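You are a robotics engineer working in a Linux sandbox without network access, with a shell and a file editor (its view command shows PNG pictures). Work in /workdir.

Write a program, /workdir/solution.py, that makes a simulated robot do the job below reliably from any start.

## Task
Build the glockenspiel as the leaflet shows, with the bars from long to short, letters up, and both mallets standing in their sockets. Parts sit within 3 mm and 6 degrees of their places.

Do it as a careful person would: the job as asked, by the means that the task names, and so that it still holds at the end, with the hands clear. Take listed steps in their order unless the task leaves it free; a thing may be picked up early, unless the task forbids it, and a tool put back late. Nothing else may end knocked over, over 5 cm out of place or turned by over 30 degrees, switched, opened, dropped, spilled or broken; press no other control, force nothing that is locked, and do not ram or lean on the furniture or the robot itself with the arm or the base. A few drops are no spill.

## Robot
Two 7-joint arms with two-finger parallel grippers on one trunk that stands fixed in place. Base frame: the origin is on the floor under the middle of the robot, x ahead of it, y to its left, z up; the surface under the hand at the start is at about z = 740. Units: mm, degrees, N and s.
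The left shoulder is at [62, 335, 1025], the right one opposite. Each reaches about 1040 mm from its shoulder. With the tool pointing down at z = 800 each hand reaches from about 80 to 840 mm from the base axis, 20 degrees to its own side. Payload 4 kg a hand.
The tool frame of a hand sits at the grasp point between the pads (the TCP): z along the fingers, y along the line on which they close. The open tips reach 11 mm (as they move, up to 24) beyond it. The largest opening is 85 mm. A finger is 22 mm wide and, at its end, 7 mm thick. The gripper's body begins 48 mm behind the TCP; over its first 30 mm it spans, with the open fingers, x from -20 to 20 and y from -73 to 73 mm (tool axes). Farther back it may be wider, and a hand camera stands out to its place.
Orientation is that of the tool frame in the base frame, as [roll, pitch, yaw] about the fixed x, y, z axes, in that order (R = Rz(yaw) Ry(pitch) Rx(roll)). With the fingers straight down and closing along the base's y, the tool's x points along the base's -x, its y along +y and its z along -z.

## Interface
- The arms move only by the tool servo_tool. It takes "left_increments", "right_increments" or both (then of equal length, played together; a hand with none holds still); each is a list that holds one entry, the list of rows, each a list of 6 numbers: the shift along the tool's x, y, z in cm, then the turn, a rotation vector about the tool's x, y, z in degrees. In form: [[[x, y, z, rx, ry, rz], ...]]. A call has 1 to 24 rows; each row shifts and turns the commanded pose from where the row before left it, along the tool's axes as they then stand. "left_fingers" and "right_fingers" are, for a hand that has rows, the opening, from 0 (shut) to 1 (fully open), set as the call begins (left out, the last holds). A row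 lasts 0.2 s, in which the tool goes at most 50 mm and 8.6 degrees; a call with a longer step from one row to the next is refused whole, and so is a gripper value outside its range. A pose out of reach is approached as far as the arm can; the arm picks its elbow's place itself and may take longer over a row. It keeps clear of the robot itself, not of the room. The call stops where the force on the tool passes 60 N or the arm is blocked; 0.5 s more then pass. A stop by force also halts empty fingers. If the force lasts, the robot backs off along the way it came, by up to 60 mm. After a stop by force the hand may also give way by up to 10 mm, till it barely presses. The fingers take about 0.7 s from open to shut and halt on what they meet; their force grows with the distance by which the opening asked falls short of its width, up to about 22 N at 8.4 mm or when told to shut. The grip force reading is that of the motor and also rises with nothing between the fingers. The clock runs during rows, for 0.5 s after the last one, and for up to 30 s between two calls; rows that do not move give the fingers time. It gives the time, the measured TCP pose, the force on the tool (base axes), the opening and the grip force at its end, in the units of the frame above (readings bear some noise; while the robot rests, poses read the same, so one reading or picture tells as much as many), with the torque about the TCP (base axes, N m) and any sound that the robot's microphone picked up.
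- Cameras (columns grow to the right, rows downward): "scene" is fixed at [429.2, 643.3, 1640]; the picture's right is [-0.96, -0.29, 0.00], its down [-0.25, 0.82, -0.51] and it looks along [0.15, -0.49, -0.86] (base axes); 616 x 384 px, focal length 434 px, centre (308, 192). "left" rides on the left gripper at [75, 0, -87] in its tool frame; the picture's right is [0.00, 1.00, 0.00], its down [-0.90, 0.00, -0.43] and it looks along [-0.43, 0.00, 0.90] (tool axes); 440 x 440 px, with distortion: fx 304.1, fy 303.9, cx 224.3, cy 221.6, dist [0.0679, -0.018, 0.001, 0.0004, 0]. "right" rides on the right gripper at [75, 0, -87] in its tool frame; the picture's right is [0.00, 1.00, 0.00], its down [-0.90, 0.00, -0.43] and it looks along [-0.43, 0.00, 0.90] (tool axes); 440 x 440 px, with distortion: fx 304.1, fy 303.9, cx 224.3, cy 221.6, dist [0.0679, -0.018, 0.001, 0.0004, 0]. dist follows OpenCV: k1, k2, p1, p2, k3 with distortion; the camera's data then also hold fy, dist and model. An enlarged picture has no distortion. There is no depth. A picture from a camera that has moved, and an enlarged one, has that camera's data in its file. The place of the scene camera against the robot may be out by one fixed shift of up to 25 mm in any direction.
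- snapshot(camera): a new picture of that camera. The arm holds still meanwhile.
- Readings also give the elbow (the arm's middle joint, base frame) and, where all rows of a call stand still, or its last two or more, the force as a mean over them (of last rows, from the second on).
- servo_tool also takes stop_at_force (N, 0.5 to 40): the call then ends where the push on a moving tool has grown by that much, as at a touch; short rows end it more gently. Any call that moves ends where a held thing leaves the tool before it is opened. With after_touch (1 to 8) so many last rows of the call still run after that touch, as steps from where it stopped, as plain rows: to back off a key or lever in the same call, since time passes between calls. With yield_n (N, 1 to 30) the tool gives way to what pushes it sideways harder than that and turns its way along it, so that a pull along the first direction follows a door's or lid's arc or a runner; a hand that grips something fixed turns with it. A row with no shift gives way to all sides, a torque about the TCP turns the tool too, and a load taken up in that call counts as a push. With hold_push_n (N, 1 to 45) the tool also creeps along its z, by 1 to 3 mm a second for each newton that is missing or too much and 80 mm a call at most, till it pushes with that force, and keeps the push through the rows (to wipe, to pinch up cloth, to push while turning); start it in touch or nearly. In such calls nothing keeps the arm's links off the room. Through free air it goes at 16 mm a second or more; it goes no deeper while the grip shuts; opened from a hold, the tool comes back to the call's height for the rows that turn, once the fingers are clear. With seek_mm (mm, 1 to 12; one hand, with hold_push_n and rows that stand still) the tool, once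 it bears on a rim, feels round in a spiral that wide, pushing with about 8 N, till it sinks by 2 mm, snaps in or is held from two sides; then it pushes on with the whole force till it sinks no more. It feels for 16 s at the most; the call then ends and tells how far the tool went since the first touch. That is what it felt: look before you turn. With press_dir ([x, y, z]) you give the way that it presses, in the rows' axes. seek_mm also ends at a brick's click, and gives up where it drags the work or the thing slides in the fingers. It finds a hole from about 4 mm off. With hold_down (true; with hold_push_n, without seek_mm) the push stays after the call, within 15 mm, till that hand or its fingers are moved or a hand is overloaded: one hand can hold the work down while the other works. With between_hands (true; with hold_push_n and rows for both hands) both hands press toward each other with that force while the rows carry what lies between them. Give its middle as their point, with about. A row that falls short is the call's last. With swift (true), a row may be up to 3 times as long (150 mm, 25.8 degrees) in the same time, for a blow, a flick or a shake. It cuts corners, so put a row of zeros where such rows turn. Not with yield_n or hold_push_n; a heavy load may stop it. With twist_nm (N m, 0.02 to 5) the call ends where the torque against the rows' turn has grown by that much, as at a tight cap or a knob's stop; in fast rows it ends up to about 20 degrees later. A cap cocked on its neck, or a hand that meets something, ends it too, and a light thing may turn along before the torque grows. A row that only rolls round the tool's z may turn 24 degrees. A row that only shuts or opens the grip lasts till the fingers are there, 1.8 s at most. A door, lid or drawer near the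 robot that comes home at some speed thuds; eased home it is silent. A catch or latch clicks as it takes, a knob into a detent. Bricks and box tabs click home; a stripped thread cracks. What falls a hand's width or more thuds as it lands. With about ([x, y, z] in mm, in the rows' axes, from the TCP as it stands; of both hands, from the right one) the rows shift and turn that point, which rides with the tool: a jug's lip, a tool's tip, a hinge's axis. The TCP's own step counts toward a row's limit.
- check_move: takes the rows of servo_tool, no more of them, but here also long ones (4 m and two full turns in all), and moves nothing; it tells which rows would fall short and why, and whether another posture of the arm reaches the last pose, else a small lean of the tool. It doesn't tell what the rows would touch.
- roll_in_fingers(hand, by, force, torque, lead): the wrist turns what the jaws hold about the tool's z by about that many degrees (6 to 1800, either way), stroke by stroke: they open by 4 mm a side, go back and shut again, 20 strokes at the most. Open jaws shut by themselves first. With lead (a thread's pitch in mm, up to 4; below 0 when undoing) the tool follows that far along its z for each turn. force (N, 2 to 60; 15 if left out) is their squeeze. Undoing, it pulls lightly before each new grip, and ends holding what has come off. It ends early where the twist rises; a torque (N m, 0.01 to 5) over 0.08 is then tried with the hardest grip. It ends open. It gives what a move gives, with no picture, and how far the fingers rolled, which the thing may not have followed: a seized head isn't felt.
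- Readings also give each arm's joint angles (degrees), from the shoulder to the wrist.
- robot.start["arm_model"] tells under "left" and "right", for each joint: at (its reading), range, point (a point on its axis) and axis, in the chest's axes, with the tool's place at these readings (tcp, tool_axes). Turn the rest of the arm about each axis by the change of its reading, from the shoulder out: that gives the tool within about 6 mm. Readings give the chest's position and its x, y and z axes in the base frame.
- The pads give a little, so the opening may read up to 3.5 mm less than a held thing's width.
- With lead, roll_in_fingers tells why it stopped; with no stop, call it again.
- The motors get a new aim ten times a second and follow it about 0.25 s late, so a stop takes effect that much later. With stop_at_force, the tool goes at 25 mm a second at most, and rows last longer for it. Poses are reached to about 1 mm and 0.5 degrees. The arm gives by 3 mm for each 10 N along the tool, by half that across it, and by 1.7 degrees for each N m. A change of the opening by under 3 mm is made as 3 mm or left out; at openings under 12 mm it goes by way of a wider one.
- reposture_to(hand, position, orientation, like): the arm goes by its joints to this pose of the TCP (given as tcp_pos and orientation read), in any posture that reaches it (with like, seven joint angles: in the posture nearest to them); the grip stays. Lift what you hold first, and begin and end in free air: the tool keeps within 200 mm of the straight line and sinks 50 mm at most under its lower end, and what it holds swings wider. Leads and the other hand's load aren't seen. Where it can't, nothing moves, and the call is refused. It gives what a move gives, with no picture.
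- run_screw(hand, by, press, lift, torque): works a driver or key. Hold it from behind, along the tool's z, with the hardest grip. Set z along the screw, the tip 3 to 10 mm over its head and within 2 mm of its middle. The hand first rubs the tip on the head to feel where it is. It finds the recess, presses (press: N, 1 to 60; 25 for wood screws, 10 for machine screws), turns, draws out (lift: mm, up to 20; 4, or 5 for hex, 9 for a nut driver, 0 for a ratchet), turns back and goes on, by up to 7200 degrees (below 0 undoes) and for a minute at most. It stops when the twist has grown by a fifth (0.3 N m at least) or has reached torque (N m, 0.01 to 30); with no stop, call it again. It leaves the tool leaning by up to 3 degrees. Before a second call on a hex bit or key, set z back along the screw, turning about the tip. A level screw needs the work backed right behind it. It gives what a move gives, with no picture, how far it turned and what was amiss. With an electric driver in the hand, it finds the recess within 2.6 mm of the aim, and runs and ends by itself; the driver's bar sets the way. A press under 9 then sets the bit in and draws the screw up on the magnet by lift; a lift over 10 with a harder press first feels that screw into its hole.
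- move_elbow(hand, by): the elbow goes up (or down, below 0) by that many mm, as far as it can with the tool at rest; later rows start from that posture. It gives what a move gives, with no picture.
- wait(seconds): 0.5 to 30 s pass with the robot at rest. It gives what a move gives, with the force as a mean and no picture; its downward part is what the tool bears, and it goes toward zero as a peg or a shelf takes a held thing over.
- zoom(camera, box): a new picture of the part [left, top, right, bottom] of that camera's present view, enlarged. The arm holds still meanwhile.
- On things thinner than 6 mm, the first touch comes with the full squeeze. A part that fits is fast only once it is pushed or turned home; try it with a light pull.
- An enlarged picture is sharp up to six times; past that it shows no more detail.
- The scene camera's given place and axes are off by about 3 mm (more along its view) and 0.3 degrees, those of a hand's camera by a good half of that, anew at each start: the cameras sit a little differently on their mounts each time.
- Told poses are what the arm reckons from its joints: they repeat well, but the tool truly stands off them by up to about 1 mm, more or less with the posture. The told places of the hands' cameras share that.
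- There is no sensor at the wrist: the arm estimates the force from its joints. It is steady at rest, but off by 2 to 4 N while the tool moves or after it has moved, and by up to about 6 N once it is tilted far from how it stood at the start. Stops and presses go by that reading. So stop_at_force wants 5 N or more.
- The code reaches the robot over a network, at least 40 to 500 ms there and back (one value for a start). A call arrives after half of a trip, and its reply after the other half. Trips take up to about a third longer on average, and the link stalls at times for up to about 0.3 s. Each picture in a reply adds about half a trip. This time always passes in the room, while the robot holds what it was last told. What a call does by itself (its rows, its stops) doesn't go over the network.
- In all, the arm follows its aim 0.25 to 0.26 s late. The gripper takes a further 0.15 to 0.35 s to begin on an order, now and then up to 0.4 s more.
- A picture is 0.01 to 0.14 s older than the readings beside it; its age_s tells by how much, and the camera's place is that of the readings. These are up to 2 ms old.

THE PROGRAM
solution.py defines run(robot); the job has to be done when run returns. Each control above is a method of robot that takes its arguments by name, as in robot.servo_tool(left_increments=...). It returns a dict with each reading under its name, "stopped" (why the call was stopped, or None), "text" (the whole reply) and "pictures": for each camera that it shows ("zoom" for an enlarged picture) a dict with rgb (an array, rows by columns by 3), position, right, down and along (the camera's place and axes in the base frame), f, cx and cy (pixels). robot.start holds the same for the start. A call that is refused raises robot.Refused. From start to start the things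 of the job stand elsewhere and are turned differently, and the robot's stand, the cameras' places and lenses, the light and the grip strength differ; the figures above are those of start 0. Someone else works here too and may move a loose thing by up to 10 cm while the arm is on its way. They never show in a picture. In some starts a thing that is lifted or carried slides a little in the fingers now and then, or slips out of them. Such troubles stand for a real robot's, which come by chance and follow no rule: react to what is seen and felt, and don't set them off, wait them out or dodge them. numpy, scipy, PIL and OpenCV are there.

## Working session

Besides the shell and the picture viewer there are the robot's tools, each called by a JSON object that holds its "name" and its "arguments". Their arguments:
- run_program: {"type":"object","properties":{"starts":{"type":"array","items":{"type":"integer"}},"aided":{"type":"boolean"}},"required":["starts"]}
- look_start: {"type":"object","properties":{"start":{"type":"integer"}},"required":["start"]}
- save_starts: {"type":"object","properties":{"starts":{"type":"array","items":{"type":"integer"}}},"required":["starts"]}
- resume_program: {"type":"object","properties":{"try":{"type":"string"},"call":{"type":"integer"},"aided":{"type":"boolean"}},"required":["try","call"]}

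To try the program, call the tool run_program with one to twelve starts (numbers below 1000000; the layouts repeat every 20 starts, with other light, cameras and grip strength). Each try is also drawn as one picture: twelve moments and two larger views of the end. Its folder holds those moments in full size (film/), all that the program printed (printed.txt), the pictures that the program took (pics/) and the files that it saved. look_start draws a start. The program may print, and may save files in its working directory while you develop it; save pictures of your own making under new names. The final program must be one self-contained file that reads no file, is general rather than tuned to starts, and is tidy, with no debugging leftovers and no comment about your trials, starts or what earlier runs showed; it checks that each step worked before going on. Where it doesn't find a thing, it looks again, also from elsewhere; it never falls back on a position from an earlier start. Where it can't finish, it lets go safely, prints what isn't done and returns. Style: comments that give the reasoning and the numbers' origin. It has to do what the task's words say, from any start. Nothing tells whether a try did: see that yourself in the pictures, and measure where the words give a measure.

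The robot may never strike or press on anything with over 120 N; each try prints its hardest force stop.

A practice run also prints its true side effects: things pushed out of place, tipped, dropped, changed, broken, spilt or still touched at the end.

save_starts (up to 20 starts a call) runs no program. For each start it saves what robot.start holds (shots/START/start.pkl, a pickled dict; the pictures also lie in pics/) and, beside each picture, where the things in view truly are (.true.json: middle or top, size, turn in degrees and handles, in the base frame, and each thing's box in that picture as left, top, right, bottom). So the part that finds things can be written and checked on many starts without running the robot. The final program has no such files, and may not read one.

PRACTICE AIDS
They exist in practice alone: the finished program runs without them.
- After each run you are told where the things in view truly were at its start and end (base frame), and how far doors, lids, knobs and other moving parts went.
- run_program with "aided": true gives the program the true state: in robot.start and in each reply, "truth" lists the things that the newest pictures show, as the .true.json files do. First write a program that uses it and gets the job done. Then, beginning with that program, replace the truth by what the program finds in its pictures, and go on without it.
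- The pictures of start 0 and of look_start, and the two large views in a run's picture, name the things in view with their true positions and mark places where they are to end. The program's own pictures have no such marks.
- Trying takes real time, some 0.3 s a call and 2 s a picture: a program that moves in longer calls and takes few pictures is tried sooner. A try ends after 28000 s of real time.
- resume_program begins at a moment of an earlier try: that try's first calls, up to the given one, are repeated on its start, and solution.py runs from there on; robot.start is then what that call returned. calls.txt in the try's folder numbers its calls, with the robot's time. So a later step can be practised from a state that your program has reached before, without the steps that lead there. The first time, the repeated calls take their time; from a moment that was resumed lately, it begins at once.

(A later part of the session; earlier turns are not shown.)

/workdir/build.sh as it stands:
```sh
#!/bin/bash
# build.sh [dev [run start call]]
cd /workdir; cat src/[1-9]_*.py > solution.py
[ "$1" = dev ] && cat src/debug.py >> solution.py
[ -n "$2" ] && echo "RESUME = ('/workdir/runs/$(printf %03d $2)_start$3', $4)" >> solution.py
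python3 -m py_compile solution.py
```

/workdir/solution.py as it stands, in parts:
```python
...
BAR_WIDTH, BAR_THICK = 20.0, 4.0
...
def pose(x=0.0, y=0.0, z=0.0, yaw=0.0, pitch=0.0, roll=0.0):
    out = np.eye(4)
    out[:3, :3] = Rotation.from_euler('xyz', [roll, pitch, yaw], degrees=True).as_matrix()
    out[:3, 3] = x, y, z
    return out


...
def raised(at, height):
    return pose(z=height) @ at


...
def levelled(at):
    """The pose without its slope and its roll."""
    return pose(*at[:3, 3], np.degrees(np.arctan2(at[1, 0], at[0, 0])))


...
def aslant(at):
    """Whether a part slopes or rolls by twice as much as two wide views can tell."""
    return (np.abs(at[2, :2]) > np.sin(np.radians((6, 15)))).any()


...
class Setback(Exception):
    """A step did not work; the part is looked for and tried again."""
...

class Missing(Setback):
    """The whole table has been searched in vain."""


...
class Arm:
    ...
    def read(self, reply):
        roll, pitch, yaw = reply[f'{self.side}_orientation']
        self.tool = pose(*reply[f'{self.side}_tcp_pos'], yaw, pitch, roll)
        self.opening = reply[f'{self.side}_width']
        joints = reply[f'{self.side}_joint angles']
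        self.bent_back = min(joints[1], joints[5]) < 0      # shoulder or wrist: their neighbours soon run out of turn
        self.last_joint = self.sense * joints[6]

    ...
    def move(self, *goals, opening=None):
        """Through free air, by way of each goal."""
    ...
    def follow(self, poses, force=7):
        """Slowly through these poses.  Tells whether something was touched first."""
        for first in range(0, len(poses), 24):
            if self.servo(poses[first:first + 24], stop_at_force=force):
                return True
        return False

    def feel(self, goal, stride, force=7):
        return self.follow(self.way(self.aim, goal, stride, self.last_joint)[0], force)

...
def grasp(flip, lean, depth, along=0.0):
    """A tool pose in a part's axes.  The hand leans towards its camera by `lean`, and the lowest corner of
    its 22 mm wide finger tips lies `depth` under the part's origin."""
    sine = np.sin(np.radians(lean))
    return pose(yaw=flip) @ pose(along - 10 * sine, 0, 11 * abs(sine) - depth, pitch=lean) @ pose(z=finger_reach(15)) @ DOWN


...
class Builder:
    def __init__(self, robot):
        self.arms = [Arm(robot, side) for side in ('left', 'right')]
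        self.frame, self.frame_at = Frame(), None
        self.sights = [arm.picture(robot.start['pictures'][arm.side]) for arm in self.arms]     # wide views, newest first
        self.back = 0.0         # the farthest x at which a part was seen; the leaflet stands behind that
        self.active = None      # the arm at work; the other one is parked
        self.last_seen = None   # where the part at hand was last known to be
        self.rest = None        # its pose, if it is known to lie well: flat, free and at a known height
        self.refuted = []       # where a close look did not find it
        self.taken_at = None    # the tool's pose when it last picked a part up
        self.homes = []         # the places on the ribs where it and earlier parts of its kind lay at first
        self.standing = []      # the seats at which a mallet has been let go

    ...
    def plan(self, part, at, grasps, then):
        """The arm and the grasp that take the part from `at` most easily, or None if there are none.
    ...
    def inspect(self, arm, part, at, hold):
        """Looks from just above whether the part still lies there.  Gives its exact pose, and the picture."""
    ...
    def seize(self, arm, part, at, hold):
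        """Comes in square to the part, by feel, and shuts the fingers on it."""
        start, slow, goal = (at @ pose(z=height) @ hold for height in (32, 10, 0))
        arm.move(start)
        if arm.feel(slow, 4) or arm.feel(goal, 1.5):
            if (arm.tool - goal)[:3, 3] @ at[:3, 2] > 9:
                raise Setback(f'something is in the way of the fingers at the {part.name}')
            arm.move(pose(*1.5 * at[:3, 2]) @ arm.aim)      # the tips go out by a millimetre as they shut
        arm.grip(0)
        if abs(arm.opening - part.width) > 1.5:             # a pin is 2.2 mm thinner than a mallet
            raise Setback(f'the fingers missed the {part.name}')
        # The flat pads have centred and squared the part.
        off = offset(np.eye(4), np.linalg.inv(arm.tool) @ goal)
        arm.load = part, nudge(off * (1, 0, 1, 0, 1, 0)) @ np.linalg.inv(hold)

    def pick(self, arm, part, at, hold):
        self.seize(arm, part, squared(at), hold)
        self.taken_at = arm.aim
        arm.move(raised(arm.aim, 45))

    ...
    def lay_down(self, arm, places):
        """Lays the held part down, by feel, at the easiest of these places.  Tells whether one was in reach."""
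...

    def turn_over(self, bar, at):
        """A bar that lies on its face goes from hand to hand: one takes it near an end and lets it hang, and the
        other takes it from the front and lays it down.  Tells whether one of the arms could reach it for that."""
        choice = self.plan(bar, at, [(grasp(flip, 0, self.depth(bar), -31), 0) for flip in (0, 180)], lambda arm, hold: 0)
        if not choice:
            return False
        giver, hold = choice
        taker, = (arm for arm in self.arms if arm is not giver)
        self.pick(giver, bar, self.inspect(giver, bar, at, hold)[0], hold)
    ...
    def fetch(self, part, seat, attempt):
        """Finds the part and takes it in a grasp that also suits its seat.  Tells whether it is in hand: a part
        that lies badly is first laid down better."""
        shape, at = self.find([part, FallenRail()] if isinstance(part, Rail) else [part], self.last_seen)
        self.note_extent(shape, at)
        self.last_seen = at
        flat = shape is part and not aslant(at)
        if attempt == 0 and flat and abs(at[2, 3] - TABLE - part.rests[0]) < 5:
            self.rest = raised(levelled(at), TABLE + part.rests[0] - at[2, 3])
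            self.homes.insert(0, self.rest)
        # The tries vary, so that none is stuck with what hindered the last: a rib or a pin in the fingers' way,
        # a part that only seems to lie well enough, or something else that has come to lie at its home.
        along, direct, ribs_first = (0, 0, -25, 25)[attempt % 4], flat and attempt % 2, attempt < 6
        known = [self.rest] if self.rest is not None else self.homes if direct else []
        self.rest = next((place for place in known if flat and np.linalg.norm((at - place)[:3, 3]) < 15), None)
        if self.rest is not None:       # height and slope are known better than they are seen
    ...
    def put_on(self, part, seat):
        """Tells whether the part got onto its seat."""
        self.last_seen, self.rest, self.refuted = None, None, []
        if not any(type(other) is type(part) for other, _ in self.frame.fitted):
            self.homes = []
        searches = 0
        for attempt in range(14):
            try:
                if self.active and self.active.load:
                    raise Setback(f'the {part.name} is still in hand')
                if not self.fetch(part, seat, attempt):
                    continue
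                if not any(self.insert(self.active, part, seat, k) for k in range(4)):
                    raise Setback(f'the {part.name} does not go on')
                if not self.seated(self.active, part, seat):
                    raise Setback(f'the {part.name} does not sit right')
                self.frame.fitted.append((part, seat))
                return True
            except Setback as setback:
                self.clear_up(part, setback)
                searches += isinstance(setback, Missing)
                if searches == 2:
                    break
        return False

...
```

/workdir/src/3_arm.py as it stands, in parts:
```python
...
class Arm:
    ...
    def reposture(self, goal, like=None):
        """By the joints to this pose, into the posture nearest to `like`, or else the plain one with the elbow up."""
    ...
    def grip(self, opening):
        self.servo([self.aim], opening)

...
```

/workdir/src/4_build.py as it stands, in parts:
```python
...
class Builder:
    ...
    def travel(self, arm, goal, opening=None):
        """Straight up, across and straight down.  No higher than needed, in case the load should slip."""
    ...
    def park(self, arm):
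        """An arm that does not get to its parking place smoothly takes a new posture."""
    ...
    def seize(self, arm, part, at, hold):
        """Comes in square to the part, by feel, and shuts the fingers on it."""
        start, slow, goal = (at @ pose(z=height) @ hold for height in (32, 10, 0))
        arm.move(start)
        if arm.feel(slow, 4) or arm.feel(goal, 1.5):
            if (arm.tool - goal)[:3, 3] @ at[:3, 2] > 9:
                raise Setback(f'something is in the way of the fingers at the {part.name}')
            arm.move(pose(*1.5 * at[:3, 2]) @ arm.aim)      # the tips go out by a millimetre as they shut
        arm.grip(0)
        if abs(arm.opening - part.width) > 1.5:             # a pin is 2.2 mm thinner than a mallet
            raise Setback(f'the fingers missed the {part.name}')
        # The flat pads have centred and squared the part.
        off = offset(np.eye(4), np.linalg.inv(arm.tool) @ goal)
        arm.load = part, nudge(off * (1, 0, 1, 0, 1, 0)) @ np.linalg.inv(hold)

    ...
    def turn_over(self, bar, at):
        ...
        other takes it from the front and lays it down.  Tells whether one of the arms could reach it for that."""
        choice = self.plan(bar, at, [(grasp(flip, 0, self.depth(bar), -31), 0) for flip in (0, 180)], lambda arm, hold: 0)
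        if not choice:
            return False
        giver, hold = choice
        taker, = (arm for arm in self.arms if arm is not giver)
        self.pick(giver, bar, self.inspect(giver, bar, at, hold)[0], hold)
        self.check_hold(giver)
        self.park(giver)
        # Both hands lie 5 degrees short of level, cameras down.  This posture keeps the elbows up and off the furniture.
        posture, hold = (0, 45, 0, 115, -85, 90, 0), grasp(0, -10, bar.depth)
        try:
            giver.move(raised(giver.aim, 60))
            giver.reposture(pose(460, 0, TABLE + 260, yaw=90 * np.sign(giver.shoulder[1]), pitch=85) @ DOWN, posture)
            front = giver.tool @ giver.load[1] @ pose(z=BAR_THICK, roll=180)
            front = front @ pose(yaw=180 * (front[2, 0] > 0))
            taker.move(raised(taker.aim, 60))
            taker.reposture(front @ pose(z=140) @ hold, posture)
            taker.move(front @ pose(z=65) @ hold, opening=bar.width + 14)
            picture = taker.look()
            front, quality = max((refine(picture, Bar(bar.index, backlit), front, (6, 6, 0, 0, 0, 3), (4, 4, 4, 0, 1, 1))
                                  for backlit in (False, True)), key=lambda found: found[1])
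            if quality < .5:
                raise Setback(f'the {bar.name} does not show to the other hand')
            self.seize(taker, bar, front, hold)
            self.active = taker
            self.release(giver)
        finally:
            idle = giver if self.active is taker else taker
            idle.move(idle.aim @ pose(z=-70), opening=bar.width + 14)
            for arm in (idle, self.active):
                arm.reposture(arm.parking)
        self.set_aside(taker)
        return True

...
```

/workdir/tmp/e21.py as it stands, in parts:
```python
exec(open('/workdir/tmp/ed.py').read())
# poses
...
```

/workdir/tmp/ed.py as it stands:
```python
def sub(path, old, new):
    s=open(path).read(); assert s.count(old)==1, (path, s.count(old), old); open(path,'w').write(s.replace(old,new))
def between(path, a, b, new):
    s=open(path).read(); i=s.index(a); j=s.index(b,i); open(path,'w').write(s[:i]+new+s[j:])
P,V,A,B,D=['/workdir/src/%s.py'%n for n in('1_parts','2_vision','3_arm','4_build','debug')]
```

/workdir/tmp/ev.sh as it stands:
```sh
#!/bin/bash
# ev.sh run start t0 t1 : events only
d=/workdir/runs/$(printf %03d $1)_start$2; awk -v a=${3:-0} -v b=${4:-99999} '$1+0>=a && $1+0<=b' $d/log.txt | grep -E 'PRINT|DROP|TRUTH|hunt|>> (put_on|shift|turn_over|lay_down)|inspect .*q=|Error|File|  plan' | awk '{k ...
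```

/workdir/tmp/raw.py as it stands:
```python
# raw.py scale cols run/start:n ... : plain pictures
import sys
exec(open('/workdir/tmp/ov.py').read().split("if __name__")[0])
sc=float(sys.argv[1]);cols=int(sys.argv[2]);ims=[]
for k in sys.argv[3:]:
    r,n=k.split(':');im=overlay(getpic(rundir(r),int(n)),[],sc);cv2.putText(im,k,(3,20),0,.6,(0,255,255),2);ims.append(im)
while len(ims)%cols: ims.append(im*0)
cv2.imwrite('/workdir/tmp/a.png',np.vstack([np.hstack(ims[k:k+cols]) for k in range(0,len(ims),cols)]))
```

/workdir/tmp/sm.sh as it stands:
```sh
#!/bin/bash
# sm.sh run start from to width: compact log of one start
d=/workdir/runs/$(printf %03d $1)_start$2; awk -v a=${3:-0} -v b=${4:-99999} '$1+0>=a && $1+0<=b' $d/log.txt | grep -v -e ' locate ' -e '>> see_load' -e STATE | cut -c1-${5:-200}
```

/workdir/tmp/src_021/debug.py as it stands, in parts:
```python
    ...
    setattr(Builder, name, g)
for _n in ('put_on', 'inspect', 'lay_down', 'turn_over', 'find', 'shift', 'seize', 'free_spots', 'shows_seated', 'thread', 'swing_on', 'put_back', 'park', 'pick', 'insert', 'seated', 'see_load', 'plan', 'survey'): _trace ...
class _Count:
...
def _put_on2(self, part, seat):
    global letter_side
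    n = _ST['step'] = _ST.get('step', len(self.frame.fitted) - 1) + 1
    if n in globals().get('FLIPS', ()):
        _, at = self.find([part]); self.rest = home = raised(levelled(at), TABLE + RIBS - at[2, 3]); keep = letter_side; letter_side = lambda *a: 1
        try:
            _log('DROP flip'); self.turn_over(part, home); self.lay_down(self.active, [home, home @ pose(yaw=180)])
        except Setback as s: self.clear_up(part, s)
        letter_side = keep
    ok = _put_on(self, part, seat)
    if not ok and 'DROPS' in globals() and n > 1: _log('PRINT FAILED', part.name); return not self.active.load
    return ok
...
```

```bash
cd /workdir && sed -n '578,610p;800,828p' runs/021_start8/log.txt | cut -c1-210 | grep -v -e hunt -e '>> survey'; grep -E "STATE" runs/021_start8/log.txt | awk '$1>380 && $1<1000'; n=$(sed -n '578,610p' runs/021_start8/log.txt | grep inspect | grep fit | awk '{print $3}' | tail -1); python3 tmp/raw.py 1.3 1 21/8:$n
```

```text
  646 look 72 left [566.3 1.3 1035.8|-179.8 -15.1 -0.1] 85.2
  647 servo 282 move l 5 [565.4 -100.1 1035.7|-179.8 -15.1 -0.1] lag [-0.23 0.10 0.01 0.17 0.10 0.10] w 85.2 F [-1.1, 0.3, -0.1] q [40, 44, -14, 44, 22, 82, -50] ey 144  
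  647 look 73 left [565.4 -100.1 1035.7|-179.8 -15.1 -0.1] 85.2
  647 >> park left
  652 servo 284 move l 15 [469.1 460.3 999.9|-179.8 -0.1 68.1] lag [-0.06 -0.95 0.10 0.20 0.10 -0.31] w 85.2 F [-1.1, -0.9, 0.0] q [-12, 18, 6, 92, -2, 69, -48] ey 366  
  655 servo 285 move r 11 [479.2 -299.9 1046.2|179.8 -0.1 0.1] lag [-0.32 -0.10 -0.58 -0.20 0.10 -0.10] w 85.2 F [-1.3, -0.1, -1.3] q [4, 15, 1, 87, 0, 76, -3] ey -325  
  655 look 74 right [479.2 -299.9 1046.2|179.8 -0.1 0.1] 85.2
  656 servo 287 move r 5 [479.3 -400.3 1046.2|179.9 -0.1 0.0] lag [-0.22 0.30 -0.58 -0.10 0.10 0.00] w 85.2 F [-0.5, 0.4, -1.1] q [-6, 16, 4, 87, -1, 76, 11] ey -348  
  656 look 75 right [479.3 -400.3 1046.2|179.9 -0.1 0.0] 85.2
  656   TRUTH long yellow chime bar [470.0, -460.0, 981.0] [20.0, 120.0, 4.0] {'yaw': 89.0, 'tilt': 170, 'foot_top_z': [969.0, 994.0]}
  656 >> plan 120 mm yellow bar   
  656    plan right [0.0 0.0 23.1|180.0 0.0 0.0]
  656 >> inspect right 120 mm yellow bar  
  662 servo 289 move r 7 [463.7 -348.5 827.2|179.8 0.0 0.1] lag [0.62 0.09 0.21 -0.20 -0.00 0.19] w 33.7 F [-0.2, 1.1, 0.4] q [0, 30, 2, 112, -1, 37, 4] ey -338  
  662 look 76 right [463.7 -348.5 827.2|179.8 0.0 0.1] 33.7
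  662   fit 76 inspect 120 mm yellow bar q=1.00 [462.7 -348.9 739.5|-0.1 0.3 0.2] moved [-0.35 -0.45 0.09 -0.10 0.26 -0.05]
  662 >> turn_over 120 mm yellow bar 
  662 >> plan 120 mm yellow bar   
  662    plan right [-31.0 0.0 23.1|180.0 0.0 0.0]
  662 >> inspect right 120 mm yellow bar  
  663 servo 291 move r 3 [432.2 -349.2 828.1|179.9 -0.1 0.0] lag [0.36 0.21 -0.45 -0.10 0.36 0.24] w 33.7 F [-1.3, 1.0, 0.5] q [-1, 27, 2, 118, -1, 34, 4] ey -340  
  663 look 77 right [432.2 -349.2 828.1|179.9 -0.1 0.0] 33.7
  663   fit 77 inspect 120 mm yellow bar q=1.00 [463.1 -348.5 740.2|-0.0 -0.0 0.3] moved [0.34 0.32 0.73 0.07 -0.30 0.03]
  663 >> pick right 120 mm yellow bar  
  663 >> seize right 120 mm yellow bar  
  664 servo 293 move r 1 [432.3 -348.8 795.1|179.8 0.0 0.1] lag [0.26 0.11 0.11 -0.20 -0.03 0.17] w 33.7 F [-0.9, 0.5, 0.3] q [-1, 32, 2, 119, -2, 28, 5] ey -341  
  666 servo 294 follow r 6 [432.3 -348.8 776.8|179.9 0.0 0.6] lag [0.25 0.11 -3.59 -0.10 -0.03 -0.33] w 33.7 F [-1.3, 0.0, 1.0] q [-1, 34, 1, 120, -2, 25, 5] ey -342 stopped in row 6 (right hand): the force on 
  666 PRINT something is in the way of the fingers at the 120 mm yellow bar
  670 servo 295 move r 14 [475.0 101.4 1045.6|-179.9 0.0 0.5] lag [-2.65 -0.33 0.02 0.10 -0.00 -0.50] w 85.2 F [-1.0, -0.2, -1.0] q [45, 42, -1, 43, 1, 93, -46] ey -131  
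  812 servo 377 move r 5 [462.0 -448.4 1044.9|180.0 -0.2 -0.1] lag [-0.42 -0.17 0.72 -0.00 0.20 0.10] w 84.8 F [-0.2, -0.8, -1.7] q [-6, 15, 13, 88, -3, 76, 20] ey -349  
  812 look 113 right [462.0 -448.4 1044.9|180.0 -0.2 -0.1] 84.8
  812   TRUTH long yellow chime bar [470.0, -460.0, 981.0] [20.0, 120.0, 4.0] {'yaw': 89.0, 'tilt': 170, 'foot_top_z': [969.0, 994.0]}
  812 >> shift 120 mm yellow bar   
  812 >> free_spots 120 mm yellow bar
  818 servo 379 move r 12 [437.0 -0.7 1045.4|180.0 0.2 0.0] lag [-0.89 0.70 0.22 -0.00 -0.20 -0.00] w 84.8 F [-0.5, 0.1, -1.2] q [40, 26, -1, 71, 0, 81, -41] ey -211  
  818 look 114 right [437.0 -0.7 1045.4|180.0 0.2 0.0] 84.8
  820 servo 381 move r 5 [557.8 0.3 1045.2|180.0 0.2 0.0] lag [-0.09 -0.30 0.42 -0.00 -0.20 -0.00] w 84.8 F [-1.5, 0.3, -1.1] q [33, 42, 0, 43, 0, 93, -33] ey -178  
  820 look 115 right [557.8 0.3 1045.2|180.0 0.2 0.0] 84.8
  820    plan spots 16 [355.0 60.0 740.0|0.0 0.0 45.0]
  820 >> plan 120 mm yellow bar   
  820    plan right [0.0 0.0 23.1|180.0 0.0 0.0]
  820 >> inspect right 120 mm yellow bar  
  824 servo 383 move r 12 [462.3 -349.2 827.4|-179.9 0.2 0.0] lag [-0.57 0.63 0.60 0.10 -0.20 -0.14] w 34.0 F [-0.7, -0.3, -0.4] q [-1, 30, 1, 112, -1, 37, 4] ey -343  
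  824 look 116 right [462.3 -349.2 827.4|-179.9 0.2 0.0] 34.0
  824   fit 116 inspect 120 mm yellow bar q=1.00 [462.2 -348.5 739.5|-0.1 0.4 0.3] moved [-0.63 0.11 -0.45 -0.13 0.42 0.40]
  824 >> pick right 120 mm yellow bar  
  824 >> seize right 120 mm yellow bar  
  825 servo 385 move r 1 [461.8 -348.6 793.8|-179.9 0.3 0.0] lag [-0.84 0.14 0.75 0.10 0.12 0.26] w 33.7 F [-0.5, -0.2, -0.7] q [-1, 34, 1, 113, -1, 31, 4] ey -343  
  827 servo 386 follow r 6 [461.7 -348.4 772.3|-179.9 0.3 0.5] lag [-0.78 -0.06 0.25 0.10 0.12 -0.24] w 33.7 F [-0.8, -0.1, -0.9] q [-2, 37, 1, 114, -1, 28, 4] ey -345  
  829 servo 387 follow r 7 [461.3 -348.3 769.0|-179.9 0.3 0.5] lag [-1.16 -0.16 -6.45 0.10 0.12 -0.24] w 34.0 F [-0.5, -0.4, 0.4] q [-2, 37, 1, 114, -1, 27, 4] ey -344 stopped in row 6 (right hand): the force o
  830 servo 388 move r 1 [461.7 -348.2 770.0|-179.9 0.3 0.5] lag [0.39 -0.10 0.50 0.10 0.12 -0.24] w 33.7 F [-0.3, -0.2, -0.7] q [-2, 37, 1, 114, -1, 28, 4] ey -345  
  831 servo 389 grip r 1 [461.6 -348.2 769.9|-179.9 0.3 0.5] lag [0.22 -0.08 0.50 0.08 0.10 -0.19] w 0.0 F [-0.8, -0.3, -1.0] q [-2, 37, 1, 114, -1, 28, 4] ey -345  
  831 PRINT the fingers missed the 120 mm yellow bar
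  832 servo 390 grip r 1 [461.6 -348.2 769.9|-179.9 0.3 0.5] lag [0.22 -0.08 0.50 0.08 0.10 -0.19] w 10.0 F [-0.7, -0.2, -1.0] q [-2, 37, 1, 114, -1, 28, 4] ey -345  
  388 STATE 142 put_on
  466 STATE 182 insert
  480 STATE 195 put_on
  499 STATE 203 insert
  575 STATE 246 put_on
  949 STATE 456 put_on
  966 STATE 465 insert
  982 STATE 479 put_on
```

View /workdir/tmp/a.png

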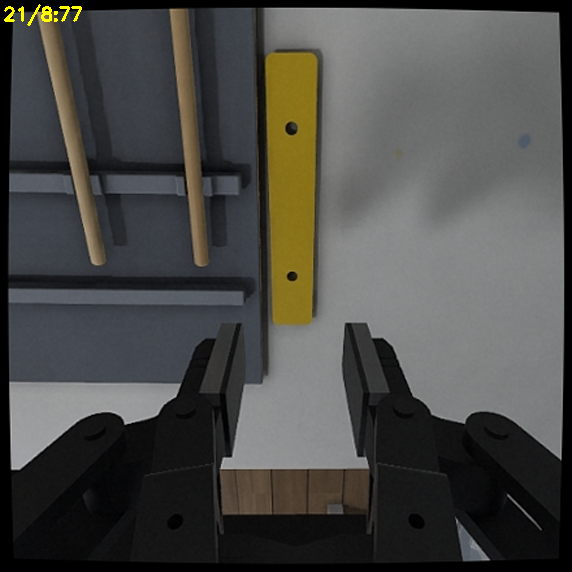

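```bash
cd /workdir && cat > tmp/e1.py <<'EOF'
exec(open('/workdir/tmp/ed.py').read())
sub(A, '''class Missing(Setback):''', '''class Hindered(Setback):
    """The fingers did not get round a part."""


class Missing(Setback):''')
sub(B, "raise Setback(f'something is in the way of the fingers at", "raise Hindered(f'something is in the way of the fingers at")
sub(B, "raise Setback(f'the fingers missed the", "raise Hindered(f'the fingers missed the")
sub(B, """        self.taken_at = None    # the tool's pose when it last picked a part up
""", """        self.hindrances = 0     # how often the fingers have failed to get round it where it lies
        self.taken_at = None    # the tool's pose when it last picked a part up
""")
sub(B, """    def turn_over(self, bar, at):""", '''    def drag(self, bar, at, side):
        """Slides a bar 18 mm aside with the shut fingers on its top: room for one of them, if it lay against an edge."""
        self.hindrances = 0
        if choice := self.plan(bar, at, [(grasp(flip, 0, -BAR_THICK), 0) for flip in (0, 180)], lambda arm, hold: 0):
            arm, hold = choice
            top = levelled(self.inspect(arm, bar, at, hold)[0]) @ hold
            arm.move(raised(top, 30), raised(top, 12), opening=0)
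            arm.feel(raised(top, -10), 1.2)
            pressed = raised(arm.aim, -3)       # the arm gives by that much under 10 N
            arm.follow([pose(*step * side * levelled(at)[:3, 1]) @ pressed for step in range(0, 19, 2)], 20)
            arm.move(raised(arm.aim, 30))

    def turn_over(self, bar, at):''')
sub(B, """        flat = shape is part and not aslant(at)
""", """        if self.hindrances > 1 and isinstance(part, Bar):       # every third try, so to each side in turn
            self.drag(part, at, np.sign(at[1, 1]) * (-1) ** attempt)
            return False
        flat = shape is part and not aslant(at)
""")
sub(B, "        self.last_seen, self.rest, self.refuted = None, None, []", "        self.last_seen, self.rest, self.refuted, self.hindrances = None, None, [], 0")
sub(B, "                searches += isinstance(setback, Missing)\n", "                self.hindrances += isinstance(setback, Hindered)\n                searches += isinstance(setback, Missing)\n")
sub(B, "        self.taken_at = arm.aim\n", "        self.taken_at, self.hindrances = arm.aim, 0\n")
sub(B, "for attempt in range(14):", "for attempt in range(18):")
sub(D, "keep = letter_side; letter_side = lambda *a: 1", "keep = letter_side; self.homes = [home]")
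sub(D, "self.turn_over(part, home); self.lay_down(self.active, [home, home @ pose(yaw=180)])", "self.turn_over(part, home)")
sub(D, "'put_back', 'park',", "'put_back', 'drag', 'park',")
EOF
python3 tmp/e1.py; sed -i 's/(put_on|shift|turn_over|lay_down)/(put_on|shift|turn_over|lay_down|drag)/' tmp/ev.sh; ./build.sh dev 21 8 246; cat >> solution.py <<'EOF'
_po3 = Builder.put_on
def _put_on3(self, part, seat):
    _ST['n3'] = _ST.get('n3', 0) + 1
    return _ST['n3'] < 2 and _po3(self, part, seat)
Builder.put_on = _put_on3
EOF
ls runs | tail -5
```

```text
020_start9
021_start13
021_start7
021_start8
021_start9
```

{"name": "resume_program", "arguments": {"try": "021_start8", "call": 246, "aided": true}}

```text
start 8: the program ran to its end; ended at 823 s after 135 calls; force stops 0; side effects: none; picture: runs/022_start8/film.png
truly, at the start (base frame, mm): glockenspiel frame middle [457.0, 106.0, 763.0], turned 77.0 degrees; pin rail middle [535.0, -162.0, 768.0], turned -1.0 degrees; pin rail middle [534.0, -212.0, 768.0], turned -1.0 degrees; long red chime bar middle [587.0, 419.0, 756.0], turned -90.0 degrees; long orange chime bar middle [423.0, 419.0, 756.0], turned -90.0 degrees; long yellow chime bar middle [454.0, -107.0, 756.0], turned -91.0 degrees; long green chime bar middle [423.0, 319.0, 756.0], turned -90.0 degrees; teal chime bar middle [587.0, 519.0, 756.0], turned -90.0 degrees; blue chime bar middle [423.0, 519.0, 756.0], turned -90.0 degrees; purple chime bar middle [587.0, 319.0, 756.0], turned -90.0 degrees; short red chime bar middle [423.0, 369.0, 756.0], turned -90.0 degrees; short orange chime bar middle [587.0, 469.0, 756.0], turned -90.0 degrees; short yellow chime bar middle [423.0, 469.0, 756.0], turned -90.0 degrees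; short green chime bar middle [587.0, 369.0, 756.0], turned -90.0 degrees; wooden mallet middle [529.0, -264.0, 757.0], turned -91.0 degrees; wooden mallet middle [528.0, -309.0, 757.0], turned -91.0 degrees
truly, at the end (base frame, mm): glockenspiel frame middle [458.0, 105.0, 763.0], turned 77.0 degrees; pin rail middle [452.0, 107.0, 784.0], turned 74.0 degrees; pin rail middle [508.0, 94.0, 784.0], turned 81.0 degrees; long red chime bar middle [453.0, -19.0, 786.0], turned 77.0 degrees; long orange chime bar middle [459.0, 4.0, 786.0], turned 78.0 degrees; long yellow chime bar middle [334.0, 72.0, 742.0], turned -37.0 degrees; long green chime bar middle [423.0, 319.0, 756.0], turned -90.0 degrees; teal chime bar middle [587.0, 519.0, 756.0], turned -90.0 degrees; blue chime bar middle [423.0, 519.0, 756.0], turned -90.0 degrees; purple chime bar middle [587.0, 319.0, 756.0], turned -90.0 degrees; short red chime bar middle [423.0, 369.0, 756.0], turned -90.0 degrees; short orange chime bar middle [587.0, 469.0, 756.0], turned -90.0 degrees; short yellow chime bar middle [423.0, 469.0, 756.0], turned -90.0 degrees; short green chime bar middle [587.0, 369.0, 756.0], turned -90.0 degrees; wooden mallet middle [532.0, -257.0, 757.0], turned -92.0 degrees; wooden mallet middle [530.0, -302.0, 757.0], turned -92.0 degrees
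something is in the way of the fingers at the 120 mm yellow bar
something is in the way of the fingers at the 120 mm yellow bar
something is in the way of the fingers at the 120 mm yellow bar
something is in the way of the fingers at the 120 mm yellow bar
the 120 mm yellow bar slipped out of the fingers
t = giver.tool @ giver.load[1] @ pose(z=BAR_THICK, roll=180)
                         ~~~~~~~~~~^^^
TypeError: 'NoneType' object is not subscriptable
```

```bash
cd /workdir && tmp/ev.sh 22 8 0 9999 150 | grep -v -e hunt -e TRUTH -e plan; grep -A12 '>> drag' runs/022_start8/log.txt | cut -c1-220 | grep -E "servo|drag"; tail -32 runs/022_start8/log.txt | cut -c1-200
```

```text
 602 >> put_on 120 mm yellow bar 
 616 >> shift 120 mm yellow bar 
 628 fit 12 inspect 120 mm yellow bar q=1.00 [463.0 -348.8 739.9|-0.2 0.3 0.3]
 631 PRINT something is in the way of the fingers at the 120 mm yellow bar
 648 fit 16 inspect 120 mm yellow bar q=1.00 [462.8 -348.7 740.1|-0.0 0.1 0.3]
 648 >> turn_over 120 mm yellow bar 
 649 fit 17 inspect 120 mm yellow bar q=1.00 [463.0 -348.6 740.5|-0.4 -0.1 0.3]
 652 PRINT something is in the way of the fingers at the 120 mm yellow bar
 663 >> drag 120 mm yellow bar 
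 669 fit 21 inspect 120 mm yellow bar q=1.00 [463.1 -348.7 740.0|-0.2 0.2 0.2]
 690 fit 24 inspect 120 mm yellow bar q=1.00 [462.9 -334.4 739.9|-0.0 -0.4 177.8]
 690 >> turn_over 120 mm yellow bar 
 691 fit 25 inspect 120 mm yellow bar q=1.00 [463.3 -334.3 740.5|0.0 0.2 177.8]
 694 PRINT something is in the way of the fingers at the 120 mm yellow bar
 705 >> shift 120 mm yellow bar 
 717 fit 31 inspect 120 mm yellow bar q=1.00 [462.9 -334.1 740.0|-0.4 -0.3 177.8]
 720 PRINT something is in the way of the fingers at the 120 mm yellow bar
 730 >> drag 120 mm yellow bar 
 737 fit 35 inspect 120 mm yellow bar q=1.00 [463.0 -334.2 740.0|-0.4 -0.3 177.9]
 751 >> shift 120 mm yellow bar 
 763 fit 40 inspect 120 mm yellow bar q=1.00 [463.0 -351.5 740.2|-0.0 -0.2 177.6]
 771 >> lay_down right 
 792 fit 43 inspect 120 mm yellow bar q=1.00 [353.8 60.8 740.3|-0.0 0.0 45.2]
 792 >> turn_over 120 mm yellow bar 
 794 fit 44 inspect 120 mm yellow bar q=1.00 [354.2 61.1 740.0|-0.0 0.0 45.2]
 803 PRINT the 120 mm yellow bar slipped out of the fingers
 File "solution.py", line 1686, in run
 File "solution.py", line 1562, in run
 File "solution.py", line 1554, in build
 File "solution.py", line 1693, in _put_on3
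 File "solution.py", line 1657, in _put_on2
 File "solution.py", line 1611, in g
 File "solution.py", line 1493, in put_on
 File "solution.py", line 1350, in fetch
 File "solution.py", line 1611, in g
 File "solution.py", line 1293, in turn_over
TypeError: 'NoneType' object is not subscriptable
  663 >> drag 120 mm yellow bar  
  669 servo 298 move r 14 [463.9 -348.5 830.3|-180.0 0.0 0.4] lag [0.03 0.24 0.42 0.00 0.00 -0.19] w 33.7 F [-1.0, 1.4, 0.8] q [-15, 31, -17, 111, 14, 38, -11] ey -395  
  670 servo 300 move r 2 [463.2 -348.2 778.7|-180.0 0.0 0.4] lag [0.14 -0.49 1.40 0.00 0.00 -0.15] w 0.0 F [-1.3, -0.3, 0.3] q [-13, 37, -14, 113, 17, 30, -13] ey -393  
  674 servo 301 follow r 19 [463.7 -348.8 767.7|-180.0 0.0 0.4] lag [0.64 0.11 -9.60 0.00 0.00 -0.15] w 0.0 F [-1.5, -0.6, 0.4] q [-12, 39, -13, 114, 18, 28, -13] ey -392 stopped in row 16 (right hand): the force on the 
  677 servo 302 follow r 10 [464.0 -333.4 767.5|179.7 -0.1 0.2] lag [0.35 2.60 -2.80 -0.30 0.10 0.06] w 0.0 F [-1.1, -4.1, 5.5] q [-9, 39, -13, 114, 17, 28, -16] ey -379  
  677 servo 303 move r 1 [462.7 -330.5 794.4|179.9 -0.1 0.4] lag [-0.93 -0.30 0.30 -0.10 0.10 -0.14] w 0.0 F [-0.3, 0.4, 0.0] q [-10, 35, -14, 113, 16, 32, -14] ey -381  
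  730 >> drag 120 mm yellow bar  
  737 servo 334 move r 14 [463.0 -336.2 828.7|180.0 0.0 -2.2] lag [0.27 -0.33 0.49 -0.00 -0.00 0.12] w 34.0 F [-1.1, 1.3, -1.0] q [-22, 34, -31, 111, 26, 41, -26] ey -427  
  739 servo 336 move r 2 [463.4 -334.7 779.5|-179.9 0.0 -2.2] lag [0.40 0.48 0.56 0.10 0.00 0.06] w 0.0 F [-1.6, -0.1, -0.2] q [-19, 39, -26, 113, 30, 33, -30] ey -422  
  742 servo 337 follow r 19 [463.3 -334.1 767.7|-179.9 0.0 -2.2] lag [0.27 -0.12 -9.64 0.10 0.00 0.06] w 0.0 F [-1.8, 1.2, 0.4] q [-17, 41, -24, 114, 31, 31, -31] ey -420 stopped in row 14 (right hand): the force on the 
  745 servo 338 follow r 10 [463.6 -351.0 767.6|-179.8 -0.1 -2.1] lag [0.91 -1.12 -2.90 0.19 0.10 -0.04] w 0.0 F [-1.1, 3.2, 6.5] q [-20, 41, -24, 113, 31, 31, -28] ey -432  
  746 servo 339 move r 1 [462.6 -353.1 794.4|180.0 -0.1 -2.3] lag [-0.01 1.01 0.30 -0.01 0.10 0.16] w 0.0 F [-1.5, 0.0, -0.3] q [-22, 38, -27, 113, 29, 35, -26] ey -434  
  File "solution.py", line 1686, in run
    try: _run(robot)
         ~~~~^^^^^^^
  File "solution.py", line 1562, in run
    builder.build()
    ~~~~~~~~~~~~~^^
  File "solution.py", line 1554, in build
    if not self.put_on(part, seat):
           ~~~~~~~~~~~^^^^^^^^^^^^
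  File "solution.py", line 1693, in _put_on3
    return _ST['n3'] < 2 and _po3(self, part, seat)
                             ~~~~^^^^^^^^^^^^^^^^^^
  File "solution.py", line 1657, in _put_on2
    ok = _put_on(self, part, seat)
  File "solution.py", line 1611, in g
    _log('>>', name, *[getattr(x, 'name', getattr(x, 'side', '')) for x in a]); r = f(self, *a, **k)
                                                                                    ~^^^^^^^^^^^^^^^
  File "solution.py", line 1493, in put_on
    if not self.fetch(part, seat, attempt):
           ~~~~~~~~~~^^^^^^^^^^^^^^^^^^^^^
  File "solution.py", line 1350, in fetch
    if self.turn_over(part, at):
       ~~~~~~~~~~~~~~^^^^^^^^^^
  File "solution.py", line 1611, in g
    _log('>>', name, *[getattr(x, 'name', getattr(x, 'side', '')) for x in a]); r = f(self, *a, **k)
                                                                                    ~^^^^^^^^^^^^^^^
  File "solution.py", line 1293, in turn_over
    front = giver.tool @ giver.load[1] @ pose(z=BAR_THICK, roll=180)
                         ~~~~~~~~~~^^^
TypeError: 'NoneType' object is not subscriptable

  822 real 206.66829466819763
```

```bash
cd /workdir && tmp/sm.sh 22 8 792 806 250 | cut -c1-330; grep -n "left the tool" runs/022_start8/calls.txt | head; grep -A8 ">> turn_over" runs/021_start8/log.txt | grep -c inspect; tmp/sm.sh 21 8 1340 1360 250 | tail -14;  tmp/sm.sh 21 8 1430 1445 250 | tail -12
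```

```text
  792 servo 364 move r 12 [354.6 63.0 823.8|180.0 0.2 45.0] lag [0.40 -0.17 0.75 0.00 -0.20 0.03] w 34.0 F [-0.8, -0.5, -0.9] q [29, 46, -39, 93, 34, 53, -36] ey -187  
  792 look 43 right [354.6 63.0 823.8|180.0 0.2 45.0] 34.0
  792   fit 43 inspect 120 mm yellow bar q=1.00 [353.8 60.8 740.3|-0.0 0.0 45.2] moved [0.27 0.15 0.28 -0.00 0.00 0.15]
  792 >> turn_over 120 mm yellow bar 
  792 >> plan 120 mm yellow bar   
  792    plan right [-31.0 0.0 19.6|180.0 0.0 0.0]
  792 >> inspect right 120 mm yellow bar  
  794 servo 366 move r 3 [331.0 39.0 824.4|-179.9 0.2 45.0] lag [-0.53 -0.83 0.15 0.10 -0.20 0.18] w 34.0 F [-0.3, -0.4, -0.5] q [28, 42, -38, 100, 34, 49, -38] ey -199  
  794 look 44 right [331.0 39.0 824.4|-179.9 0.2 45.0] 34.0
  794   fit 44 inspect 120 mm yellow bar q=1.00 [354.2 61.1 740.0|-0.0 0.0 45.2] moved [-0.43 -0.08 0.01 -0.00 -0.00 -0.00]
  794 >> pick right 120 mm yellow bar  
  794 >> seize right 120 mm yellow bar  
  795 servo 368 move r 1 [332.7 39.3 791.5|-180.0 0.2 45.3] lag [0.42 0.08 0.05 -0.00 -0.20 -0.12] w 34.0 F [-0.7, 0.5, -0.9] q [29, 46, -37, 101, 37, 45, -40] ey -185  
  796 servo 369 follow r 6 [332.4 39.6 769.3|179.9 0.1 45.5] lag [0.42 -0.34 0.25 -0.10 -0.10 -0.32] w 34.0 F [-2.0, 0.3, -1.2] q [31, 48, -35, 102, 39, 42, -42] ey -174  
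  799 servo 370 follow r 7 [333.0 38.9 763.0|180.0 0.1 45.5] lag [0.34 0.58 -3.45 -0.00 -0.10 -0.32] w 34.0 F [-1.6, -0.2, 0.5] q [31, 48, -34, 102, 40, 41, -42] ey -171 stopped in row 7 (right hand): the force on the tool changed by as much as was a
  799 servo 371 move r 1 [333.1 39.4 764.2|179.9 0.0 45.5] lag [0.43 -0.28 0.30 -0.10 0.00 -0.32] w 34.0 F [-1.3, 0.1, -0.2] q [31, 48, -34, 102, 39, 41, -42] ey -171  
  801 servo 372 grip r 1 [333.1 39.3 764.2|179.9 0.0 45.5] lag [0.27 -0.15 0.24 -0.08 0.00 -0.26] w 20.1 F [-1.4, -0.1, -0.3] q [31, 48, -34, 102, 39, 41, -42] ey -171  
  802 servo 373 move r 2 [332.2 39.2 809.4|179.9 0.1 45.5] lag [-0.44 -0.72 0.04 -0.08 -0.10 -0.26] w 20.1 F [-0.4, -0.3, -1.8] q [29, 44, -38, 101, 35, 47, -39] ey -193  
  802 look 45 right [332.2 39.2 809.4|179.9 0.1 45.5] 20.1
  802   fit 45 see_load 120 mm yellow bar q=0.95 [353.0 61.1 785.5|-0.1 0.2 45.2] moved [-0.00 -0.05 0.35 0.00 0.14 -0.32]
  802    held [30.3 -0.6 23.8|-180.0 -0.1 0.3] mount [-0.00 -1.24 -2.74]
  802 >> park right
  803 servo 375 move r 20 [340.1 8.7 864.6|180.0 -0.2 39.0] lag [-462.56 -150.29 135.40 0.17 0.15 -95.51] w 0.0 F [-2.4, -0.2, -1.0] q [23, 36, -40, 102, 29, 51, -38] ey -236 stopped in row 4 (right hand): the held thing left the tool; the commanded 
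  803 PRINT the 120 mm yellow bar slipped out of the fingers
42
 1340 servo 657 move r 2 [558.3 0.6 804.9|-180.0 0.1 0.4] lag [-0.81 0.89 4.30 0.00 -0.10 0.02] w 20.1 F [0.6, -2.8, -1.9] q [32, 52, -1, 70, 1, 57, -34] ey -156  
 1341 servo 658 move r 1 [559.3 1.5 809.5|-180.0 0.0 0.4] lag [0.20 0.00 -0.30 0.00 0.00 0.02] w 20.1 F [0.4, -1.9, -1.3] q [32, 52, -1, 69, 1, 58, -34] ey -155  
 1341 >> park right
 1345 servo 659 move r 19 [470.0 -460.9 1000.0|-179.9 0.1 -51.3] lag [0.70 0.56 0.00 0.10 -0.10 -0.20] w 20.1 F [-0.9, -0.6, -1.6] q [-6, 19, 15, 92, -5, 69, -27] ey -351  
 1351 look 188 right [460.5 0.0 999.9|-179.9 85.2 -89.8] 20.1
 1351   fit 188 see_load 100 mm purple bar q=0.24 [460.4 21.1 967.8|0.6 85.2 -89.3] moved [-0.01 -0.11 0.54 0.00 0.01 0.04]
 1351   fit 188 see_load 100 mm purple bar q=0.24 [460.4 21.0 967.8|0.5 85.1 -89.4] moved [-0.01 -0.12 0.60 0.00 -0.07 0.04]
 1352 servo 662 move l 2 [469.8 459.8 1070.4|180.0 -0.2 0.0] lag [-0.18 0.40 -0.40 -0.00 0.10 0.00] w 34.3 F [-0.9, -0.5, -1.3] q [-16, 16, 2, 82, 0, 80, 18] ey 367  
 1359 PRINT the 100 mm purple bar slipped out of the fingers
 1360 servo 665 grip r 1 [463.3 -401.7 979.9|-179.9 5.6 -3.5] lag [0.16 -0.41 -0.12 -0.00 0.00 -0.00] w 10.0 F [-0.4, -2.5, -0.8] q [-8, 21, 2, 93, 0, 71, 7] ey -357  
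 1360 >> survey  
 1432 >> seize right 100 mm purple bar  
 1433 servo 706 move r 1 [337.3 78.2 792.4|180.0 0.1 60.4] lag [-0.13 -0.06 -0.85 -0.00 -0.10 -0.32] w 33.7 F [-1.1, -1.8, 0.9] q [43, 44, -20, 95, 20, 44, -12] ey -133  
 1435 servo 707 follow r 6 [336.9 78.1 768.9|180.0 0.1 59.8] lag [-0.41 -0.36 0.65 0.00 -0.10 0.28] w 33.7 F [-1.7, -1.0, 0.0] q [44, 46, -18, 95, 21, 41, -13] ey -121  
 1437 servo 708 follow r 7 [337.2 78.0 763.0|180.0 0.0 59.8] lag [-0.35 -0.05 -3.45 0.00 0.00 0.28] w 33.7 F [-1.8, -2.4, 4.8] q [44, 47, -18, 96, 21, 40, -13] ey -118  
 1438 servo 709 grip r 1 [337.4 78.9 764.1|179.9 -0.2 59.8] lag [0.53 -0.32 -4.55 -0.10 0.20 0.28] w 20.1 F [-1.4, -0.9, 6.7] q [44, 47, -18, 96, 21, 40, -13] ey -119  
 1440 servo 710 move r 2 [336.6 77.9 804.6|180.0 0.0 59.9] lag [-1.27 -0.19 4.50 0.00 0.00 0.18] w 13.6 F [-0.4, -1.4, -0.9] q [43, 43, -20, 94, 19, 45, -12] ey -139  
 1440 servo 711 move r 1 [336.9 77.9 804.5|180.0 0.0 59.8] lag [-1.12 0.07 4.60 0.00 0.00 0.28] w 0.0 F [-0.4, -1.5, -0.6] q [43, 43, -20, 94, 19, 45, -12] ey -139 stopped in row 1 (right hand): the held thing left the tool; the commanded pose is now
 1440 PRINT the right arm fell short of a pose: stopped in row 1 (right hand): the held thing left the tool; the commanded pose is now the measured one
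 1440 >> lay_down right 
 1443 servo 712 move r 14 [354.8 105.5 855.3|179.9 0.0 153.8] lag [-0.59 -0.05 -0.30 -0.10 -0.10 0.15] w 0.0 F [-0.9, 0.1, -1.0] q [31, 48, -44, 84, 36, 62, 70] ey -174  
 1443 PRINT the 100 mm purple bar slipped out of the fingers
 1443 >> park right
```

```bash
cd /workdir && cat > tmp/e1.py <<'EOF'
exec(open('/workdir/tmp/ed.py').read())
sub(B, """        self.park(giver)
        # Both""", """        self.travel(giver, raised(giver.parking, 60))
        # Both""")
sub(B, "            giver.move(raised(giver.aim, 60))\n", "")
sub(B, "            taker.move(raised(taker.aim, 60))\n", "            taker.move(raised(taker.parking, 60))\n")
sub(B, """            for arm in (idle, self.active):
                arm.reposture(arm.parking)
""", """            for arm in (idle, self.active):
                arm.reposture(raised(arm.parking, 60))
""")
between(B, "        if arm.feel(slow, 4) or arm.feel(goal, 1.5):", "        arm.grip(0)", """        if not arm.feel(slow, 4):
            arm.feel(goal, 1.5)
        short = (arm.tool - goal)[:3, 3] @ at[:3, 2]
        if short > 9:
            raise Hindered(f'something is in the way of the fingers at the {part.name}')
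        if short > 2:       # the tips stand on something, and go out by a millimetre as they shut
            arm.move(pose(*(short + 1.5) * at[:3, 2]) @ goal)
""")
sub(B, "        if abs(arm.opening - part.width) > 1.5:             # a pin", "        if abs(arm.opening - part.width) > 1.5:     # a pin")
EOF
python3 tmp/e1.py; ./build.sh dev
```

```text
(no output)
```

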